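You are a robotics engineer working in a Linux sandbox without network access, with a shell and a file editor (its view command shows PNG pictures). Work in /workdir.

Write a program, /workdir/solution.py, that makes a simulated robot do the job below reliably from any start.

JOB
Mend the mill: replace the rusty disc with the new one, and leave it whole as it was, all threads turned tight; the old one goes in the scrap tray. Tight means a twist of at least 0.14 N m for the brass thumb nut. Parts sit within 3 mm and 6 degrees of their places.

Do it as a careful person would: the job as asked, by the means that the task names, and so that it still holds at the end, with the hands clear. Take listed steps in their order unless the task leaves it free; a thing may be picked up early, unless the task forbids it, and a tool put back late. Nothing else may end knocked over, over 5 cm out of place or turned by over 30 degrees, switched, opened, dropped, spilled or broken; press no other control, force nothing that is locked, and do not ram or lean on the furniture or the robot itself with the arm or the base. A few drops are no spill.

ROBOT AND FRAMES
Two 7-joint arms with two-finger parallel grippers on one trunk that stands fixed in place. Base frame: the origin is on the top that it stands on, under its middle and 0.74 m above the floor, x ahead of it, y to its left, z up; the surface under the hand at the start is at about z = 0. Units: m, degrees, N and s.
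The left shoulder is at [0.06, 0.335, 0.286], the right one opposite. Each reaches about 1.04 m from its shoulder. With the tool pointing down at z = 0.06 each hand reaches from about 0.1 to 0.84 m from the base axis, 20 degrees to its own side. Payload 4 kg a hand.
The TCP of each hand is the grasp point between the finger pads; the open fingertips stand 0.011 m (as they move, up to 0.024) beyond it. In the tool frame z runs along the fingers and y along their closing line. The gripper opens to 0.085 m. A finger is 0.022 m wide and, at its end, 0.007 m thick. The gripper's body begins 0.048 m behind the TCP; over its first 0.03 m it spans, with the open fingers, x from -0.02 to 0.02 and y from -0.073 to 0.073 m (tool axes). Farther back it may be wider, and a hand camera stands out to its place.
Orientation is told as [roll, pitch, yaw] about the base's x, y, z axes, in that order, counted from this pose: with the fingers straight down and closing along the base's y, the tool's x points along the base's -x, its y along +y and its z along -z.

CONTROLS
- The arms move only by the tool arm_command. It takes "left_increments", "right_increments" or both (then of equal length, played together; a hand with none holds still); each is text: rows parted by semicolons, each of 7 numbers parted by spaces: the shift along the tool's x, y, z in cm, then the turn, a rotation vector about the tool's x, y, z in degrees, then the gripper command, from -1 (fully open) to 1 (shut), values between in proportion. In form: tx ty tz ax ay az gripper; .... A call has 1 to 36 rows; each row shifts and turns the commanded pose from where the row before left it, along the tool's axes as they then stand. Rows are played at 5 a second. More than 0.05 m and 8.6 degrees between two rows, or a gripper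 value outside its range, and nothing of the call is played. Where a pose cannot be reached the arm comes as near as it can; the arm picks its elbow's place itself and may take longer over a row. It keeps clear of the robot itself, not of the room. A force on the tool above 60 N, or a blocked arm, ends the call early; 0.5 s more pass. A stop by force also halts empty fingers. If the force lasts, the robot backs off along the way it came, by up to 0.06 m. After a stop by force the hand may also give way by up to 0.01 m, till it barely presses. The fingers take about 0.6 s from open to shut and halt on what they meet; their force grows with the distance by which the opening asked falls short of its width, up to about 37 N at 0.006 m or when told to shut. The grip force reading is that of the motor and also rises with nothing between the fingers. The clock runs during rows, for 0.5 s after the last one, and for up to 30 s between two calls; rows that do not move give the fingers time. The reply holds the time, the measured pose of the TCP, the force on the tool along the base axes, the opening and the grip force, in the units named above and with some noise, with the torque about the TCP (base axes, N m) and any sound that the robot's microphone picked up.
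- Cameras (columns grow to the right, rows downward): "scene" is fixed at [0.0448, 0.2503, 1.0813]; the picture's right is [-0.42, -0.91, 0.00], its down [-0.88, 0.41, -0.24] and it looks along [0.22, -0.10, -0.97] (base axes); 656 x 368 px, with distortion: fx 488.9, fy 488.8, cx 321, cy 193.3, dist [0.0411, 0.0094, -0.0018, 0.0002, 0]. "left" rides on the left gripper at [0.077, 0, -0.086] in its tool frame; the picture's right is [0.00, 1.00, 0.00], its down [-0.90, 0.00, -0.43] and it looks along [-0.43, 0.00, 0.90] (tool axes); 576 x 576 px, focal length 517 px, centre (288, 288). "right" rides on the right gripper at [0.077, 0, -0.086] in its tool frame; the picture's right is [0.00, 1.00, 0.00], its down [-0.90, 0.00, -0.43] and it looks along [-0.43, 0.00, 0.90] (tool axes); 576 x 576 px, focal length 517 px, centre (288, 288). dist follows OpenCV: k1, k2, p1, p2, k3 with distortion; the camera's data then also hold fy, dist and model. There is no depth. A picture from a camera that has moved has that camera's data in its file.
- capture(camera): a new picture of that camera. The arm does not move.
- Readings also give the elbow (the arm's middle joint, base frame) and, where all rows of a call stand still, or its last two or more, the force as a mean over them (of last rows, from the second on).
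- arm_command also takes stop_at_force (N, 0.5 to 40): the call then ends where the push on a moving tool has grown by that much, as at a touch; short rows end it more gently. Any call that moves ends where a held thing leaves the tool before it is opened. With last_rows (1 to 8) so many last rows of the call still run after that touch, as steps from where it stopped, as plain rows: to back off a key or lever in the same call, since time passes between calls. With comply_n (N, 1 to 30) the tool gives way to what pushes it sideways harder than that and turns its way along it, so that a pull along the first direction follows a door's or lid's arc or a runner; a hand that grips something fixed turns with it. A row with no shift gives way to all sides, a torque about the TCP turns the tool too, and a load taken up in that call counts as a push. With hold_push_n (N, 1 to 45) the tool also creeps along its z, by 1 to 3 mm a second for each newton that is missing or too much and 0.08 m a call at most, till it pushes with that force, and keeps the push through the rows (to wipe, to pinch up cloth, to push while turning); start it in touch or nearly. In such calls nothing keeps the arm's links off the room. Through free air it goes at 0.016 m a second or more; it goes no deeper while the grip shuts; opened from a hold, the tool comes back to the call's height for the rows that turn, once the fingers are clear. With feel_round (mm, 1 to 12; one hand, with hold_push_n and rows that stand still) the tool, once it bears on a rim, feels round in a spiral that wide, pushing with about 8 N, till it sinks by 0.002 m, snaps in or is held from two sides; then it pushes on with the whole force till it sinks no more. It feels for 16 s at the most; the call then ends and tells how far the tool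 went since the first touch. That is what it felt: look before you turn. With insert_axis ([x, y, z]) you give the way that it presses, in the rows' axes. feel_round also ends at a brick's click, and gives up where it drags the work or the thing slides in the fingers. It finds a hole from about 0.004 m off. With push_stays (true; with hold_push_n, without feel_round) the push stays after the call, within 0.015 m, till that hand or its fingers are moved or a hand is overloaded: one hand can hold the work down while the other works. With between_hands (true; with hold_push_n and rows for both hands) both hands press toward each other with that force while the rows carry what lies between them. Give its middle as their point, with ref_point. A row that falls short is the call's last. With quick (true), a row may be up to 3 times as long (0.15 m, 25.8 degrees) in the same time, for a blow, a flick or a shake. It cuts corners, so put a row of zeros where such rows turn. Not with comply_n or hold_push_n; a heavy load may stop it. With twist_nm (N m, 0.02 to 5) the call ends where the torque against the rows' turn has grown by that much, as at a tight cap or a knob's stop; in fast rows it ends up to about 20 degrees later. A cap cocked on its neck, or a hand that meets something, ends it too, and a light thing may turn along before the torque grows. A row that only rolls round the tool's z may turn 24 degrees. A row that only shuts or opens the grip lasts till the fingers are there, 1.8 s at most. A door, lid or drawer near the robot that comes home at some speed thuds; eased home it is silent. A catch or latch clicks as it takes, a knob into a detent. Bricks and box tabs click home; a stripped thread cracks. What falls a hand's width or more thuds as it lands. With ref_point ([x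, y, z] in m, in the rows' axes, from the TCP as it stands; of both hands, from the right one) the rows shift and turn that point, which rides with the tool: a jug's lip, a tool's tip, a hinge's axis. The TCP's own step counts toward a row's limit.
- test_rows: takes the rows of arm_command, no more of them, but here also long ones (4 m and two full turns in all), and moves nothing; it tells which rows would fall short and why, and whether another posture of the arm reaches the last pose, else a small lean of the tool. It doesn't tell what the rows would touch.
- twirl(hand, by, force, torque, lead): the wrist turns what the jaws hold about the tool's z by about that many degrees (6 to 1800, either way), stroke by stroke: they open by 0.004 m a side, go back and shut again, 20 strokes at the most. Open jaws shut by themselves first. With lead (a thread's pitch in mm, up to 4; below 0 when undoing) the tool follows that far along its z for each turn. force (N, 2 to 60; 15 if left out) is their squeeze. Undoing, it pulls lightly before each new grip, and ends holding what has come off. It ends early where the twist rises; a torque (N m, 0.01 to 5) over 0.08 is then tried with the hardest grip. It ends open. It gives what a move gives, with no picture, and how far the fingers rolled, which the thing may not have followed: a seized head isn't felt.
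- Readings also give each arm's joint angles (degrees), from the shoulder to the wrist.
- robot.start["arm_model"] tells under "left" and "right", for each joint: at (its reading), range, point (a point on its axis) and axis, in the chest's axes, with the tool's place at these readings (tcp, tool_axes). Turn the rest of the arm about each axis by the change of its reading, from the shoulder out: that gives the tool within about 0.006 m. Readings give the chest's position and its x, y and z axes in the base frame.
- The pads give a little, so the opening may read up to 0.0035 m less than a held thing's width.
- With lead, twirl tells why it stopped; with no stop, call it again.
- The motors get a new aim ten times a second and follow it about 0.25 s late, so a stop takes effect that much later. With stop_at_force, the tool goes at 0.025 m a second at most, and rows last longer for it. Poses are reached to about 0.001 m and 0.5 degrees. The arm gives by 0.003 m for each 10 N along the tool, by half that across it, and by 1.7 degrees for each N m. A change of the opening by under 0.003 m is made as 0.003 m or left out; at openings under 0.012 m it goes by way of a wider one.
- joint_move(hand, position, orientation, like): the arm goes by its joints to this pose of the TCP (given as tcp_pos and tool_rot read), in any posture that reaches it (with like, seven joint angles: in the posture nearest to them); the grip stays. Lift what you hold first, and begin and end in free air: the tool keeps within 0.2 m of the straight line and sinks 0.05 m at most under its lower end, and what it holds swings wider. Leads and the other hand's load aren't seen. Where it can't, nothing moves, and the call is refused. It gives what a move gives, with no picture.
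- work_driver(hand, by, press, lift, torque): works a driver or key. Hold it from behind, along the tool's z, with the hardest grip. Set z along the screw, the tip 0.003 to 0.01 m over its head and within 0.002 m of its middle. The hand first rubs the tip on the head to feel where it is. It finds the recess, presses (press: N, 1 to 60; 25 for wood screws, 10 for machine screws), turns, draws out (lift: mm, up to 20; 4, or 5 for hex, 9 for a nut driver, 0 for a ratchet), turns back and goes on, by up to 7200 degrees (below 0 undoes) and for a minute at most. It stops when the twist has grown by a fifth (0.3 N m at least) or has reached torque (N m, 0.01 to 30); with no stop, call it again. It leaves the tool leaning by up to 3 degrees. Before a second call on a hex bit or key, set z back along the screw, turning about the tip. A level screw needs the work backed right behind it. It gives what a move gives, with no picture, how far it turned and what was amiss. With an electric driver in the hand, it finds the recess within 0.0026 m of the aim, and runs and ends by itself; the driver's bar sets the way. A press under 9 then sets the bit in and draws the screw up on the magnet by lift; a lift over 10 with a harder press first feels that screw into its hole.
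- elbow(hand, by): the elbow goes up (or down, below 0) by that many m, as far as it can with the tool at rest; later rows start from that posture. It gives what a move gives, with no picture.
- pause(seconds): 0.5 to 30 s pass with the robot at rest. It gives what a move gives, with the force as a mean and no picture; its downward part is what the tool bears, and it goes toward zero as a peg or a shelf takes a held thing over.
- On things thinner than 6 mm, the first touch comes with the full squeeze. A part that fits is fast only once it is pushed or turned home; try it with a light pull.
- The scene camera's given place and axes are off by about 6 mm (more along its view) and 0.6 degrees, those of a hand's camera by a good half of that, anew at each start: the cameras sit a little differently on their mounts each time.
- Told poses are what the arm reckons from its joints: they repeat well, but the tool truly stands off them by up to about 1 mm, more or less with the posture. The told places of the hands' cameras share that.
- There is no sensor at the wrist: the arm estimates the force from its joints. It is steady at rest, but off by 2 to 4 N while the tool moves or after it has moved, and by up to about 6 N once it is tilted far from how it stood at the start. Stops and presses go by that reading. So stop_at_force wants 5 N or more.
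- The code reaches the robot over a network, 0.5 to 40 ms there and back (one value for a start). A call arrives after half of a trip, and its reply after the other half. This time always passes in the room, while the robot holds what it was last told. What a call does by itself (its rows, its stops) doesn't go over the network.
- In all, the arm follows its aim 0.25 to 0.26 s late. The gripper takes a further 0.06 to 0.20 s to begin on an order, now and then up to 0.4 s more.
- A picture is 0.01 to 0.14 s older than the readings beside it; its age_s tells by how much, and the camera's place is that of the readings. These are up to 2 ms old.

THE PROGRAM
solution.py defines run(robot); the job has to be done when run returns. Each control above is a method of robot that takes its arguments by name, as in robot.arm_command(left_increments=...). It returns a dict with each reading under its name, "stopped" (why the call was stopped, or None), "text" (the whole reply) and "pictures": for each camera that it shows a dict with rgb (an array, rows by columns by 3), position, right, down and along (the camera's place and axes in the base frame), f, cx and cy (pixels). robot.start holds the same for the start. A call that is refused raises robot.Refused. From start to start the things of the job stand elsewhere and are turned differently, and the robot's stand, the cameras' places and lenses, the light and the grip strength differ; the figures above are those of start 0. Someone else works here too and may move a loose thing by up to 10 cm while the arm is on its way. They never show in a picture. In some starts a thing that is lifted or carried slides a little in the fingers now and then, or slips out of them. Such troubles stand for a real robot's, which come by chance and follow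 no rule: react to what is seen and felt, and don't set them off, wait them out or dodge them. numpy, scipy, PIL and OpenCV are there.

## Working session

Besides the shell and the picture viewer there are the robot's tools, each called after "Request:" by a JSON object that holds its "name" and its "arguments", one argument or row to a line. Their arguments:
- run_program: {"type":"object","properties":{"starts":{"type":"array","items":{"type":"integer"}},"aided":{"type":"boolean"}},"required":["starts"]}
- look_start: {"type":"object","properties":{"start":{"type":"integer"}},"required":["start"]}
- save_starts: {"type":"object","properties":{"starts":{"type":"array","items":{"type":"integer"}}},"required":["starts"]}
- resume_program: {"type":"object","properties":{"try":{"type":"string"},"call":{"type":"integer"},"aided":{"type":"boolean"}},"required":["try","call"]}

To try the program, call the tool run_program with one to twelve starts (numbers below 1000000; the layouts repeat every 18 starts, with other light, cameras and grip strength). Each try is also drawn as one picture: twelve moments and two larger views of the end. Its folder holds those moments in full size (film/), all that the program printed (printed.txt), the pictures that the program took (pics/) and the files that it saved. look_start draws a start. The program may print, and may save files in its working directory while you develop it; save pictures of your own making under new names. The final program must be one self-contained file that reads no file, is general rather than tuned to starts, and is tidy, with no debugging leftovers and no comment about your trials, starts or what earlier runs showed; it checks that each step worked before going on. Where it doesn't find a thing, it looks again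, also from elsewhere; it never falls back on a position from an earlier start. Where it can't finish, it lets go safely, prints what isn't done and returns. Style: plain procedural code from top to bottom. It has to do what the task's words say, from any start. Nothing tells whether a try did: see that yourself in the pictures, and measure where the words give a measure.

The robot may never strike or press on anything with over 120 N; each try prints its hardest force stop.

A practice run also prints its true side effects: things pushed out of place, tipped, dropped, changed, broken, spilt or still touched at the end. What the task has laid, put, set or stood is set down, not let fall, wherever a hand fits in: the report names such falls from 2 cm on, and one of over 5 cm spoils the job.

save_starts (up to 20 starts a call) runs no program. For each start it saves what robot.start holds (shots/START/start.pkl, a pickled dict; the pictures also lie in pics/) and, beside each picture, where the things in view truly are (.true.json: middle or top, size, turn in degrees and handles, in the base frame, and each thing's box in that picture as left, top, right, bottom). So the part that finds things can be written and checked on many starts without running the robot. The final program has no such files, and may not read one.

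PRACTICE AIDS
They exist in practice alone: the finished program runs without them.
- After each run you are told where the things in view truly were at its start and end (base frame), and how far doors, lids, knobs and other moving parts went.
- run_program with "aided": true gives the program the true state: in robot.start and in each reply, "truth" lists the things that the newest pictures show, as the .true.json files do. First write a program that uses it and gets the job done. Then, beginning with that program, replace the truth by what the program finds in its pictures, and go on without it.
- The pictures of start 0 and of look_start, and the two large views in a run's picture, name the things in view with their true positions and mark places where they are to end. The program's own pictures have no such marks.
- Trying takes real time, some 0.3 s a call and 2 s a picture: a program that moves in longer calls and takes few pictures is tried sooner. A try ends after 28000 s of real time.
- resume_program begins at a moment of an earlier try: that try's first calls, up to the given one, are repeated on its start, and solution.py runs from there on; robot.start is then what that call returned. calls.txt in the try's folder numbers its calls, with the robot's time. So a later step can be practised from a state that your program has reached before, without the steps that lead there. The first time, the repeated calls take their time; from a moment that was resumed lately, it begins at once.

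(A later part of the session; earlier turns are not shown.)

Request:
{"name": "run_program", "arguments": {
  "starts": [1,2,3,6],
  "aided": true
}}

```text
start 1: the program ran to its end; ended at 1013 s after 371 calls; force stops 0; side effects: none; picture: runs/038_start1/film.png
truly, at the start (base frame, m): food mill bowl middle [0.317, 0.185, 0.059], turned -71.0 degrees; new disc middle [0.4, -0.06, 0.025], turned 152.0 degrees; mill crank middle [0.332, 0.129, 0.098], turned -71.0 degrees; brass thumb nut middle [0.327, 0.141, 0.116], turned -71.0 degrees; rusty disc middle [0.327, 0.141, 0.075], turned -71.0 degrees; scrap tray top [0.36, -0.23, 0.004], turned -90.0 degrees; scrap tray middle [0.36, -0.23, 0.011], turned -90.0 degrees; leaflet middle [0.613, 0.285, 0.133], turned -81.0 degrees
truly, at the end (base frame, m): food mill bowl middle [0.316, 0.185, 0.059], turned -71.0 degrees; new disc middle [0.395, -0.045, 0.025], turned 150.0 degrees; mill crank middle [0.356, 0.442, 0.057], turned -165.0 degrees; rusty disc middle [0.623, -0.119, 0.025], turned -160.0 degrees; scrap tray top [0.36, -0.23, 0.004], turned -90.0 degrees; leaflet middle [0.613, 0.285, 0.133], turned -81.0 degrees; crank rest middle [0.37, 0.445, 0.03], turned -90.0 degrees; scrap tray middle [0.36, -0.23, 0.011], turned -90.0 degrees
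400 PROVOKED crank>rest way (388.0 353.6 129.8 y-116.2 t1.0)
402 Trying again: the crank slipped out of the fingers.
403    now crank TRUE c(400 302 33) y-115.0 t42 z[-0.05, 0.116] mill (326.1 141.6 0.0 y-71.1 t0.0)
595 PROVOKED old disc>tray way (375.9 47.2 136.1 y-128.0 t0.3)
597 Trying again: the old disc slipped out of the fingers.
598    now old disc TRUE c(430 -47 25) y131.0 t131 z[-0.038, 0.088] mill (326.7 141.8 0.0 y-70.9 t0.0)
665 Trying again: the fingers cannot get at the old disc.
762 Trying again: the old disc is not where it was.
805 Trying again: the fingers cannot get at the old disc.
889 Trying again: the old disc slipped out of the fingers.
893    now old disc TRUE c(454 -23 25) y126.0 t131 z[-0.047, 0.096] mill (325.8 141.3 0.0 y-71.0 t0.0)
974 Trying again: the left hand was held up on its way.
977 Trying again: the left hand was held up on its way.
980 Stopped: PRACTICE CUT: the left hand was held up on its way. Not done: old disc to the tray, new disc to the mill, crank to the mill, nut to the mill, nut turned tight.
983 Trying again: the old disc slipped out of the fingers.
987    now mill TRUE c(316 185 59) y-71.0 t0 z[0.0, 0.118] mill (325.8 141.5 0.0 y-71.1 t0.0)
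989 Trying again: the left hand was held up on its way.

start 2: the program ran to its end; ended at 1063 s after 388 calls; force stops 0; side effects: none; picture: runs/038_start2/film.png
truly, at the start (base frame, m): food mill bowl middle [0.328, 0.206, 0.059], turned -112.0 degrees; new disc middle [0.401, -0.061, 0.025], turned -90.0 degrees; mill crank middle [0.303, 0.154, 0.098], turned -112.0 degrees; brass thumb nut middle [0.307, 0.166, 0.116], turned -112.0 degrees; rusty disc middle [0.307, 0.166, 0.075], turned -112.0 degrees; scrap tray top [0.36, -0.23, 0.004], turned -90.0 degrees; crank rest middle [0.37, 0.445, 0.03], turned -90.0 degrees; leaflet middle [0.654, 0.079, 0.133], turned -86.0 degrees; scrap tray middle [0.36, -0.23, 0.011], turned -90.0 degrees
truly, at the end (base frame, m): food mill bowl middle [0.371, 0.28, 0.052], turned -109.0 degrees; new disc middle [0.278, 0.215, 0.025], turned -64.0 degrees; mill crank middle [0.364, 0.442, 0.057], turned -113.0 degrees; brass thumb nut middle [0.221, -0.022, 0.009], turned 120.0 degrees; rusty disc middle [0.361, -0.229, 0.029], turned -8.0 degrees; scrap tray top [0.36, -0.23, 0.004], turned -90.0 degrees; scrap tray middle [0.36, -0.23, 0.011], turned -90.0 degrees; crank rest middle [0.369, 0.456, 0.03], turned -83.0 degrees
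347 PROVOKED crank>rest way (358.8 257.3 129.9 y-132.0 t1.7)
349 Trying again: the crank slipped out of the fingers.
350    now crank TRUE c(429 140 30) y-135.0 t51 z[-0.058, 0.118] mill (304.4 164.3 0.0 y-112.3 t0.0)
553 Trying again: the rest is not where it was.
695 PROVOKED old disc>tray way (369.8 46.7 135.5 y168.4 t1.2)
697 Trying again: the old disc slipped out of the fingers.
698    now old disc TRUE c(349 75 25) y-83.0 t0 z[0.0, 0.05] mill (305.9 162.8 0.0 y-112.2 t0.0)
785 Trying again: the old disc slipped out of the fingers.
789    now old disc TRUE c(349 74 25) y-82.0 t0 z[0.0, 0.05] mill (306.5 164.5 0.0 y-112.6 t0.0)
952 PROVOKED new disc>mill hover (306.5 163.3 132.1 y142.2 t0.3)
955 Trying again: the new disc slipped out of the fingers.
956    now new disc TRUE c(278 215 25) y-64.0 t0 z[0.0, 0.05] mill (306.5 164.5 0.0 y-112.7 t0.0)
1052 Stopped: the mill was not found. Not done: new disc to the mill, crank to the mill, nut to the mill, nut turned tight.

start 3: the program did not end by itself; ended at 299 s after 120 calls; force stops 0; side effects: none; picture: runs/038_start3/film.png
truly, at the start (base frame, m): food mill bowl middle [0.358, 0.226, 0.059], turned -82.0 degrees; new disc middle [0.152, 0.019, 0.025], turned -60.0 degrees; mill crank middle [0.361, 0.168, 0.098], turned -82.0 degrees; brass thumb nut middle [0.359, 0.181, 0.116], turned -82.0 degrees; rusty disc middle [0.359, 0.181, 0.075], turned -82.0 degrees; scrap tray top [0.31, -0.18, 0.004], turned -90.0 degrees; leaflet middle [0.603, 0.297, 0.133], turned -93.0 degrees; crank rest middle [0.32, 0.495, 0.03], turned -90.0 degrees; scrap tray middle [0.31, -0.18, 0.011], turned -90.0 degrees
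truly, at the end (base frame, m): food mill bowl middle [0.357, 0.225, 0.059], turned -82.0 degrees; new disc middle [0.152, 0.019, 0.025], turned -60.0 degrees; mill crank middle [0.361, 0.166, 0.098], turned -82.0 degrees; brass thumb nut middle [0.421, -0.02, 0.009], turned -176.0 degrees; rusty disc middle [0.359, 0.18, 0.075], turned -82.0 degrees; scrap tray top [0.31, -0.18, 0.004], turned -90.0 degrees; crank rest middle [0.32, 0.495, 0.03], turned -90.0 degrees; leaflet middle [0.603, 0.297, 0.133], turned -93.0 degrees; scrap tray middle [0.31, -0.18, 0.011], turned -90.0 degrees

start 6: the program ran to its end; ended at 642 s after 200 calls; force stops 0; side effects: none; picture: runs/038_start6/film.png
truly, at the start (base frame, m): food mill bowl middle [0.238, 0.222, 0.059], turned -86.0 degrees; new disc middle [0.299, -0.001, 0.025], turned -80.0 degrees; mill crank middle [0.238, 0.164, 0.098], turned -86.0 degrees; brass thumb nut middle [0.237, 0.177, 0.116], turned -86.0 degrees; rusty disc middle [0.237, 0.177, 0.075], turned -86.0 degrees; scrap tray top [0.31, -0.18, 0.004], turned -90.0 degrees; crank rest middle [0.32, 0.495, 0.03], turned -90.0 degrees; leaflet middle [0.496, 0.151, 0.133], turned -84.0 degrees; scrap tray middle [0.31, -0.18, 0.011], turned -90.0 degrees
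truly, at the end (base frame, m): food mill bowl middle [0.238, 0.222, 0.059], turned -87.0 degrees; new disc middle [0.299, -0.001, 0.025], turned -80.0 degrees; mill crank middle [0.33, 0.323, 0.019], turned -112.0 degrees; brass thumb nut middle [0.498, 0.5, 0.009], turned -120.0 degrees; rusty disc middle [0.237, 0.177, 0.075], turned -86.0 degrees; scrap tray top [0.31, -0.18, 0.004], turned -90.0 degrees; crank rest middle [0.32, 0.495, 0.03], turned -90.0 degrees; scrap tray middle [0.31, -0.18, 0.011], turned -90.0 degrees
386 PROVOKED crank>rest way (339.0 432.8 149.8 y-114.7 t0.7)
388 Trying again: the crank slipped out of the fingers.
389    now crank TRUE c(330 323 19) y-112.0 t127 z[-0.06, 0.098] mill (237.6 175.8 0.0 y-86.5 t0.0)
476 Trying again: the fingers cannot get at the crank.
540 Trying again: the fingers cannot get at the crank.
604 Stopped: PRACTICE CUT: the fingers cannot get at the crank. Not done: crank to the rest, old disc to the tray, new disc to the mill, crank to the mill, nut to the mill, nut turned tight.
```

```bash
cd /workdir; ls; ls runs | tail -8; wc -l w/s1.py w/s2.py w/s3.py w/dbg.py; cat w/build.sh w/bd.sh
```

```text
pics
runs
shots
solution.py
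start0
w
037_start2
037_start3
037_start5
037_start6
038_start1
038_start2
038_start3
038_start6
  448 w/s1.py
  421 w/s2.py
  634 w/s3.py
   77 w/dbg.py
 1580 total
#!/bin/bash
# build.sh [extra files...] : solution.py = program + extras
cd /workdir; cat w/s1.py w/s2.py w/s3.py "$@" > solution.py; python3 -c "import ast;ast.parse(open('solution.py').read())" && python3 -c "exec(open('solution.py').read())" && wc -l solution.py
#!/bin/bash
# bd.sh "drops dict" seed
cd /workdir; sed -e "s/DROPS_HERE/$1/" -e "s/SEED_HERE/$2/" w/drop.py > /tmp/drop.py; w/build.sh w/dbg.py /tmp/drop.py
```

```bash
cd /workdir; cat w/s1.py
```

```text
"""Mend the food mill: swap its rusty disc for the new one and screw it together again.

Poses are 4 x 4 matrices in the base frame. A part's own frame has its origin at the
foot of its bore and z up the bore; the crank's x points to its knob.
"""
import cv2
import numpy as np
from scipy.spatial import cKDTree
from scipy.spatial.transform import Rotation

MM = 0.001
_, LEFT, UP = np.eye(3)
RANDOM = np.random.default_rng(0)
TABLE_GRID = np.dstack(np.meshgrid(np.arange(-0.1, 1.1, 0.01), np.arange(-0.7, 0.8, 0.01), [0.0]))

# What is known so far: the robot, its last reply and where the things are.
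STATE = {}


class Trouble(Exception):
    """A step did not work out, but can be tried again."""


class Stuck(Exception):
    """The job cannot be finished."""


class Buried(Stuck):
    """The nut has fallen into the bowl, and the fingers cannot get it out."""


# ---------------------------------------------------------------- poses

def pose_of(position=(0, 0, 0), turn=(0, 0, 0)):
    """Pose (or stack of poses) from a position and a rotation vector in degrees."""
    position, turn = np.broadcast_arrays(np.asarray(position, float), np.asarray(turn, float))
    pose = np.zeros(position.shape[:-1] + (4, 4))
    pose[..., :3, :3] = Rotation.from_rotvec(turn.reshape(-1, 3), degrees=True).as_matrix().reshape(
        pose[..., :3, :3].shape)
    pose[..., :3, 3] = position
    pose[..., 3, 3] = 1
    return pose


def standing(place, z=0.0, yaw=0.0):
    return pose_of([place[0], place[1], z], [0, 0, yaw])


def nudged(pose, shift=(0, 0, 0), turn=(0, 0, 0)):
    """The pose shifted along, and turned about, the base axes through its own origin."""
    change = pose_of(shift, turn)
    result = change @ pose
    result[..., :3, 3] = pose[..., :3, 3] + change[..., :3, 3]
    return result


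def outward(pose, points):
    return points @ np.swapaxes(pose[..., :3, :3], -1, -2) + pose[..., None, :3, 3]


def inward(pose, points):
    return (points - pose[..., None, :3, 3]) @ pose[..., :3, :3]


def heading(vector):
    return np.degrees(np.arctan2(vector[..., 1], vector[..., 0]))


def towards(angle):
    return np.array([np.cos(np.radians(angle)), np.sin(np.radians(angle)), 0.0])


def wrapped(angle, middle=0.0):
    return middle + (angle - middle + 180) % 360 - 180


def tilt_of(pose):
    return np.degrees(np.arccos(np.clip(pose[..., 2, 2], -1, 1)))


def apart(a, b):
    """Level distance between two poses."""
    return np.linalg.norm(a[:2, 3] - b[:2, 3])


# ---------------------------------------------------------------- shapes, in mm
# An edge point is a row: place, direction, radius. With a radius it stands for the side
# of a round rod, wherever the camera sees that side.

def ring(z, radius, count, x=0.0):
    a = np.linspace(0, 2 * np.pi, count, endpoint=False)
    return np.column_stack([x + radius * np.cos(a), radius * np.sin(a), z + 0 * a,
                            -np.sin(a), np.cos(a), 0 * a, 0 * a])


def path(corners, count, radius=0.0):
    corners = np.array(corners, float)
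    return np.array([[*(a + t * (b - a)), *((b - a) / np.linalg.norm(b - a)), r]
                     for a, b in zip(corners, corners[1:])
                     for t in np.linspace(0.12, 0.88, count) for r in sorted({-radius, radius})])


def oblong(z, x, y, count):
    return path([(x, y, z), (-x, y, z), (-x, -y, z), (x, -y, z), (x, y, z)], count)


def upright_rod(low, high, radius, count, x=0.0):
    return path([(x, 0, low), (x, 0, high)], count, radius)


def shape(grain, edges, colours, solids=(), bulk=()):
    """grain: the coarsest useful resolution. solids: upright cylinders (x, low, high, radius)."""
    skin = [ring(z, r, int(r) + 8, x) for x, low, high, r in solids
            for z in np.linspace(low, high, int(high - low) // 6 + 2)]
    return {'grain': grain * MM,
            'edges': np.vstack(edges) * [MM, MM, MM, 1, 1, 1, MM],
            'colours': {name: np.vstack(rows)[:, :3] * MM for name, rows in colours.items()},
            'solids': np.array(solids).reshape(-1, 4) * MM,
            'skin': np.vstack([*skin, *bulk, *edges])[:, :3] * MM}


def disc_shape(colour):
    return shape(6, [ring(2.7, 52.5, 60), ring(0, 52.5, 16), ring(50, 7.55, 20), ring(50, 4.65, 16),
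                     ring(0, 4.65, 8), upright_rod(5, 48, 8.8, 5)],
                 {colour: [ring(2, 47, 12), ring(2, 26, 6), upright_rod(10, 50, 0, 3)]},
                 [(0, 0, 2.7, 52.5), (0, 2.7, 50, 8.8)], [ring(2.7, r, r) for r in (20, 31, 42)])


BLADE = np.array([[*(49.46 * towards(a)[:2]), z]
                  for a, z in zip(np.linspace(100, 260, 7), np.linspace(4.1, 22.4, 7))])
ARM = [(13, 0, 29.3), (43, 0, 29.3), (62.3, 0, 52)]
HANDLE = [(-106, 0, 97), (-176, 0, 97)]
SHAPES = {
    'mill': shape(6, [ring(105.1, 91.2, 80), ring(104.1, 84, 80)], {'steel': [ring(104.6, 87, 24)]},
                  bulk=[ring(z, r, 70) for z, r in ((53, 55), (63, 62), (73, 68), (83, 74), (93, 79))]
                  + [ring(z, 3, 4) for z in range(58, 119, 5)] + [ring(97, 12, 8, -170)]
                  + [path(HANDLE, 8) + [0, y, 8, 0, 0, 0, 0] for y in (-9, 9)]
                  + [ring(z, 100, 40) for z in (5, 25)]),
    'handle': shape(4, [path([(-x, 0, 97), (-x - 12, 0, 97)], 4, r)
                        for x, r in ((93, 3.6), (117, 10.6), (129, 11), (141, 11.3), (153, 11.7))],
                    {'brown': [path(HANDLE, 6)]}),
    'nut': shape(2.5, [ring(18, 14.9, 40), ring(18, 4.2, 16), ring(4.6, 14.9, 28), ring(0, 8.8, 24),
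                       ring(0, 4.4, 16), upright_rod(4.6, 18, 15, 3), upright_rod(0, 4.6, 8.8, 3)],
                 {'brass': [ring(17, 11, 8), ring(5, 11, 8)]}, [(0, 4.6, 18, 14.9), (0, 0, 4.6, 8.8)]),
    'crank': shape(5, [path(BLADE, 8), *[path([c * [0.35, 0.35, 1], c], 8) for c in BLADE[::6]],
                       ring(52, 12.7, 28), ring(52, 4.9, 18), ring(1, 12.7, 12), ring(1, 10, 12),
                       upright_rod(22, 50, 13, 6), path(ARM, 9, 3), ring(86.2, 8, 14, 62.3),
                       ring(77, 12, 14, 62.3), upright_rod(65, 77, 11.8, 5, 62.3)],
                   {'red': [ring(66, 7, 4, 62.3), ring(79, 7, 4, 62.3)],
                    'steel': [BLADE * [0.8, 0.8, 1], np.array([[0, 0, 25], [0, 0, 45]])]},
                   [(0, 1, 52, 12.7), (62.3, 66, 77, 12), (62.3, 56, 86.2, 8)],
                   [path(BLADE * [k, k, 1], 3) for k in (0.5, 0.75)]),
    'old disc': disc_shape('rust'),
    'new disc': disc_shape('steel'),
    'rest': shape(5, [oblong(10.2, 55, 50, 14), ring(60, 7, 16), upright_rod(15, 58, 8, 4)],
                  {'wood': [oblong(10, 46, 41, 4)]}, [(0, 10, 60, 7)], [oblong(10, 30, 28, 6)]),
    'tray': shape(7, [oblong(21, 80, 80, 14)], {'blue': [oblong(10, 70, 70, 5)]},
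                  bulk=[oblong(22, 76, 76, 20), oblong(4, 25, 25, 3)]),
}

# Colours as ranges of log(red / green) and log(blue / green), counted from the table's.
COLOURS = {'brass': ((-0.3, -3.0), (0.3, -0.15)), 'red': ((0.5, 0.1), (3.0, 0.7)),
           'rust': ((0.15, -0.15), (0.55, 0.4)), 'steel': ((-0.3, 0.25), (-0.05, 0.62)),
           'wood': ((0.025, 0.05), (0.12, 0.17)), 'blue': ((-0.8, 0.72), (-0.33, 1.3)),
           'brown': ((0.03, 0.08), (0.35, 0.42))}


def fingertip(opening):
    """How far the fingertips stand beyond the TCP."""
    return np.interp(opening, [0.04, 0.06, 0.085], [0.0237, 0.0205, 0.011])


def hand_boxes(opening):
    """The hand as boxes (low corner, high corner) in the tool frame: fingers, wrist, body, camera."""
    y, z = opening / 2, fingertip(opening)
    finger = np.array([[(-0.011, y, z - 0.04), (0.011, y + 0.008, z)],
                       [(-0.014, y + 0.004, z - 0.06), (0.014, y + 0.02, z - 0.019)],
                       [(-0.02, y, -0.078), (0.02, min(y + 0.04, 0.073), z - 0.045)]])
    boxes = [np.sort(box * [1, side, 1], axis=0) for box in finger for side in (1, -1)]
    return np.array(boxes + [[(-0.07, -0.07, -0.38), (0.07, 0.07, -0.23)],
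                             [(-0.04, -0.055, -0.23), (0.04, 0.055, -0.078)],
                             [(0.04, -0.025, -0.13), (0.105, 0.025, -0.07)]])


def box_corners(boxes):
    return np.stack([boxes[:, [i, j, k], [0, 1, 2]] for i in (0, 1) for j in (0, 1) for k in (0, 1)], 1)


# ---------------------------------------------------------------- pictures

def make_view(camera, picture):
    """A picture made ready for measuring: undistorted, with its colours and the fingers masked."""
    rgb, f = np.ascontiguousarray(picture['rgb']), picture['f']
    lens = np.array([[f, 0, picture['cx']], [0, f, picture['cy']], [0, 0, 1.0]])
    if picture.get('dist') is not None:
        true_lens = lens.copy()
        true_lens[1, 1] = picture.get('fy', f)
        rgb = cv2.undistort(rgb, true_lens, np.array(picture['dist'], float), None, lens)
    told = pose_of(picture['position'])
    told[:3, :3] = Rotation.from_matrix(
        np.column_stack([picture['right'], picture['down'], picture['along']])).as_matrix()
    view = {'camera': camera, 'told': told, 'f': f, 'middle': lens[:2, 2] - 0.5, 'maps': {},
            'image': cv2.GaussianBlur(rgb.astype(np.float32), (0, 0), 0.7),
            'free': np.pad(np.ones(np.subtract(rgb.shape[:2], 6), np.float32), 3)}

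    logs = np.log(cv2.GaussianBlur(view['image'], (0, 0), 0.8) + 4)
    tint = logs[..., [0, 2]] - logs[..., [1]]
    table = cv2.inRange(tint, (0.0, -0.6), (0.3, -0.3)) > 0
    if table.mean() > 0.2 or (table.any() and camera not in STATE['table tint']):
        STATE['table tint'][camera] = np.median(tint[table], axis=0)
    view['tint'] = (tint - STATE['table tint'].get(camera, (0.15, -0.44))).astype(np.float32)
    # Brass in a glare looks pale, as its red and green are clipped.
    green, blue = view['image'][..., 1], view['image'][..., 2]
    view['tint'][(green > 235) & (blue < green - 12)] = (0, -1)

    if camera != 'scene':
        for corners in box_corners(hand_boxes(opening_of(camera))[:6]):
            blank_out(view, outward(tool_pose(camera), corners))
    return view


def blank_out(view, points):
    """Marks the part of the picture that a body with these points covers as unusable."""
    hull = cv2.convexHull(np.int32(project(view, points)))
    cv2.fillConvexPoly(view['free'], hull, 0)
    cv2.polylines(view['free'], [hull], True, 0, 5)


def camera_pose(view):
    return view['told'] @ STATE['mount'][view['camera']]


def project(view, points):
    seen = inward(camera_pose(view), points)
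    return seen[..., :2] / np.maximum(seen[..., 2:], 0.01) * view['f'] + view['middle']


def sample(image, pixels):
    """Values of an image at an array (rows, columns, 2) of pixels."""
    return cv2.remap(image, pixels.astype(np.float32), None, cv2.INTER_LINEAR)


def hidden(points, eye, solids):
    """Which points lie behind one of the solids; points and eye are in the solids' frame."""
    sight = eye - points
    rise = np.where(abs(sight[..., 2]) < 1e-9, 1e-9, sight[..., 2])
    run = (sight[..., :2] ** 2).sum(-1) + 1e-12
    covered = np.zeros(points.shape[:-1], bool)
    for x, low, high, radius in solids:
        a, b = (low + 0.4 * MM - points[..., 2]) / rise, (high - 0.4 * MM - points[..., 2]) / rise
        first, last = np.maximum(np.minimum(a, b), 0), np.minimum(np.maximum(a, b), 1)
        offset = points[..., :2] - [x, 0]
        nearest = np.clip(-(offset * sight[..., :2]).sum(-1) / run, first, last)
        miss = ((offset + nearest[..., None] * sight[..., :2]) ** 2).sum(-1)
        covered |= (first < last) & (miss < (radius - 0.4 * MM) ** 2)
    return covered


def outline(view, name, poses):
    """A thing's edge points at each pose: places, pixels, normals, and which of them show."""
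    edges = SHAPES[name]['edges']
    eye = inward(poses, camera_pose(view)[None, :3, 3])
    along, radius = edges[:, 3:6], edges[:, 6:]
    out = eye - edges[:, :3]
    out -= (out * along).sum(-1, keepdims=True) * along
    distance = np.linalg.norm(out, axis=-1, keepdims=True) + 1e-9
    near = np.minimum(abs(radius) / distance, 1)
    local = edges[:, :3] + (radius * np.sqrt(1 - near ** 2) * np.cross(along, out)
                            + abs(radius) * near * out) / distance
    points = outward(poses, local)
    pixels = project(view, points)
    step = project(view, outward(poses, local + 0.1 * MM * along)) - pixels
    normals = step[..., ::-1] * [1, -1] / (np.linalg.norm(step, axis=-1, keepdims=True) + 1e-9)
    facing = (near[..., 0] < 0.7) & ~hidden(local, eye, SHAPES[name]['solids'])
    return points, pixels, normals, facing & (sample(view['free'], pixels) > 0.9), facing


def coarse_maps(view, name, shrink):
    """A smaller picture's edge directions (as doubled angles) and its masks of a thing's colours."""
    if (name, shrink) not in view['maps']:
        def small(image):
            return cv2.resize(image, None, fx=1 / shrink, fy=1 / shrink, interpolation=cv2.INTER_AREA)
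        masks = {colour: small(view['free'] * (cv2.inRange(view['tint'], *COLOURS[colour]) > 0))
                 for colour in SHAPES[name]['colours']}
        layers = np.dstack([small(view['image']), *(40 * mask for mask in masks.values())])
        dx, dy = (cv2.Sobel(layers, -1, *order) / 8 for order in ((1, 0), (0, 1)))
        size = np.sqrt((dx ** 2 + dy ** 2).sum(-1, keepdims=True)) + 1e-6
        angles = np.dstack([(dx ** 2 - dy ** 2).sum(-1), (2 * dx * dy).sum(-1)]) / (size * (size + 4))
        view['maps'][name, shrink] = cv2.GaussianBlur(angles, (0, 0), 0.6), masks
    return view['maps'][name, shrink]


def colour_match(view, name, poses, shrink=1):
    """How much of a thing, at each pose, shows its own colours; what is not in view counts a third."""
    shares = []
    for colour, mask in coarse_maps(view, name, shrink)[1].items():
        pixels = project(view, outward(poses, SHAPES[name]['colours'][colour]))
        unseen = 1 - sample(view['free'], pixels)
        shares.append((sample(mask, (pixels + 0.5) / shrink - 0.5) + unseen / 3).mean(-1))
    return np.mean(shares, axis=0)


def likeness(views, name, poses, grain):
    """How well each pose explains the views, judged at a resolution of `grain` metres."""
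    total = np.zeros(len(poses))
    for view in views:
        distance = np.median(np.linalg.norm(poses[:, :3, 3] - camera_pose(view)[:3, 3], axis=1))
        shrink = 2 ** int(np.clip(np.round(np.log2(0.7 * grain * view['f'] / distance)), 0, 4))
        for start in range(0, len(poses), 1000):
            some = poses[start:start + 1000]
            _, pixels, n, shown, facing = outline(view, name, some)
            angles = sample(coarse_maps(view, name, shrink)[0], (pixels + 0.5) / shrink - 0.5)
            agree = angles[..., 0] * (n[..., 0] ** 2 - n[..., 1] ** 2) + 2 * angles[..., 1] * n.prod(-1)
            total[start:start + 1000] += ((agree * shown).sum(1) / facing.sum(1).clip(20)
                                          + 0.5 * colour_match(view, name, some, shrink))
    return total / len(views)


def edge_offsets(view, pixels, normals, reach):
    """For each point the way along its normal to the best edge within reach, and whether there is one."""
    steps = np.arange(-reach - 1, reach + 1.1, 0.5)
    line = pixels[:, None] + steps[:, None] * normals[:, None]
    aside = normals[:, None, ::-1] * [1, -1]
    strips = [sample(view['image'], line + k * aside) for k in (-1, 0, 1)]
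    profile = np.mean(strips, axis=0)
    across = np.linalg.norm(profile[:, 2:] - profile[:, :-2], axis=2)
    lengthwise = np.linalg.norm(strips[2] - strips[0], axis=2)[:, 2:-2] / 2
    before, here, after = across[:, :-2], across[:, 1:-1], across[:, 2:]
    peaks = (here >= before) & (here > after) & (here > 2.5) & (here > 2 * lengthwise)
    merit = peaks * np.minimum(here, 20) * np.exp(-(steps[2:-2] / reach) ** 2)
    best = np.arange(len(pixels)), merit.argmax(1)
    fine = (before - after)[best] / np.minimum((before - 2 * here + after)[best], -1e-6) / 4
    return steps[2:-2][best[1]] + fine.clip(-0.25, 0.25), merit[best] > 0


def edge_equations(view, name, pose, reach):
    """Weighted equations that move a thing's edge points onto the edges seen, and how many fit."""
    points, pixels, normals, shown, _ = (a[0] for a in outline(view, name, pose[None]))
    offsets, found = edge_offsets(view, pixels, normals, reach)
    use = shown & found
    pull = np.column_stack([((project(view, points + 1e-5 * axis) - pixels) * normals).sum(1) / 1e-5
                            for axis in np.eye(3)])
    weight = use / np.sqrt(1 + (4 * offsets / reach) ** 2) / max(1.5, reach)
    return points, pull * weight[:, None], offsets * weight, (use & (abs(offsets) < 0.9)).sum(), shown.sum()


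def by_pose(points, pull, origin):
    """The equations' coefficients for a shift (m) and a turn (degrees) about the origin."""
    return np.hstack([pull, np.radians(np.cross(points - origin, pull))])


def refine(views, name, pose, slack, reaches=(6, 4, 3, 2, 1.5)):
    """Fits a pose to the edges. slack: how far each of its six freedoms may be off (m, degrees).

    Returns the pose and the share of the thing's visible edge points that lie on edges.
    """
    slack, moved = np.array(slack, float), np.zeros(6)
    for reach in (*reaches, reaches[-1]):
        parts = [edge_equations(view, name, pose, reach) for view in views]
        rows = np.vstack([by_pose(p[0], p[1], pose[:3, 3]) for p in parts]) * slack
        step = np.linalg.solve(rows.T @ rows + np.eye(6), rows.T @ np.hstack([p[2] for p in parts]) - moved)
        moved += step
        pose = nudged(pose, *np.split(step * slack, 2))
    return pose, sum(p[3] for p in parts) / max(sum(p[4] for p in parts), 30)


def best_of(fits):
    return max(fits, key=lambda fit: fit[1])


ROUGH_ROUNDS = [(1.6, 200), (1.6, 150), (1.3, 100), (1, 70)]
FINE_ROUNDS = [(1, 50), (1, 40), (0.7, 30), (0.7, 20), (0.5, 15), (0.35, 10), (0.25, 6)]


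def grow(views, name, poses, slack):
    """The best fit that can be grown from the given trial poses, and its quality (0 to 1)."""
    grain = SHAPES[name]['grain']
    swing = np.degrees(1 / np.linalg.norm(SHAPES[name]['skin'], axis=1).max())
    tumbled = bool(min(slack[3:]) > 5)
    # Each column of poses is a family that climbs by itself; the less promising ones drop out.
    poses = poses[None]
    for size, keep in ROUGH_ROUNDS * tumbled + FINE_ROUNDS:
        scores = likeness(views, name, poses.reshape(-1, 4, 4), size * grain).reshape(poses.shape[:2])
        families = np.argsort(-scores.max(0))[:keep]
        best = poses[scores.argmax(0)[families], families]
        spread = np.minimum(size * grain * np.repeat([0.5, 0.7 * swing], 3), slack)
        jitter = RANDOM.normal(size=(24, len(best), 6)) * spread
        jitter[0] = 0
        poses = nudged(best, jitter[..., :3], jitter[..., 3:])
        if tumbled:
            poses[-4:] = best @ pose_of(turn=RANDOM.normal(0, 15, (4, len(best), 1)) * UP)
    pose, quality = best_of(refine(views, name, pose, slack) for pose in best)
    # A fit can catch on a nearby edge, most of all in its distance from the camera: hops set it free.
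    ray = pose[:3, 3] - camera_pose(views[0])[:3, 3]
    hops = RANDOM.normal(size=(30, 6)) * np.minimum(3 * spread, slack)
    hops[::2, :3] += np.outer(RANDOM.uniform(-2, 2, 15), ray / np.linalg.norm(ray)) * slack[:3]
    for hop in hops if slack[4] else ():
        pose, quality = best_of([(pose, quality), refine(views, name, nudged(pose, hop[:3], hop[3:]), slack)])
    return pose, quality


def search(views, name, poses, slack):
    """Grows a fit from those trial poses at which the thing shows its colours."""
    def match(poses):
        return np.mean([colour_match(view, name, poses) for view in views], axis=0)

    matches = np.concatenate([match(some) for some in np.array_split(poses, len(poses) // 20000 + 1)])
    order = np.argsort(-matches)[:30000]
    poses = poses[order[matches[order] > 0.36]]
    if not len(poses):
        return None, 0.0
    pose, quality = grow(views, name, poses, slack)
    return pose, quality * (match(pose[None])[0] > 0.36)


def calibrate(views, trials):
    """Finds how a hand's camera truly sits from views of the mill's rim at different wrist rolls.

    trials are trial poses of the mill. Tells whether the views agree in the end.
    """
    camera = views[0]['camera']
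    seen = [search([view], 'mill', trials, [0.005, 0.005, 0.005, 0, 0, 0])[0] for view in views]
    if any(pose is None for pose in seen):
        return False
    rows = np.vstack([np.hstack([np.eye(3, 2), -view['told'][:3, :3]]) for view in views])
    first = np.linalg.lstsq(rows, np.hstack([pose[:3, 3] for pose in seen]), rcond=None)[0]
    mill, STATE['mount'][camera] = standing(first), pose_of(first[2:])

    slack = np.array([0.01, 0.01, 0.004, 0.004, 0.005, 0.4, 0.4, 0.4])
    moved = np.zeros(8)
    for reach in (7, 5, 3, 2, 2, 1.5, 1.5):
        rows, wanted, good, shown = [], [], 0, 0
        for view in views:
            points, pull, offsets, fitting, count = edge_equations(view, 'mill', mill, reach)
            own = camera_pose(view)
            rows.append(np.hstack([pull[:, :2], -by_pose(inward(own, points), pull @ own[:3, :3], 0)]))
            wanted.append(offsets)
            good, shown = good + fitting, shown + count
        rows = np.vstack(rows) * slack
        step = np.linalg.solve(rows.T @ rows + np.eye(8), rows.T @ np.hstack(wanted) - moved)
        moved += step
        step *= slack
        mill = nudged(mill, [*step[:2], 0])
        STATE['mount'][camera] = STATE['mount'][camera] @ pose_of(step[2:5], step[5:])
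    agreed = good > 0.65 * max(shown, 100)
    if not agreed:
        STATE['mount'][camera] = np.eye(4)
    return agreed
```

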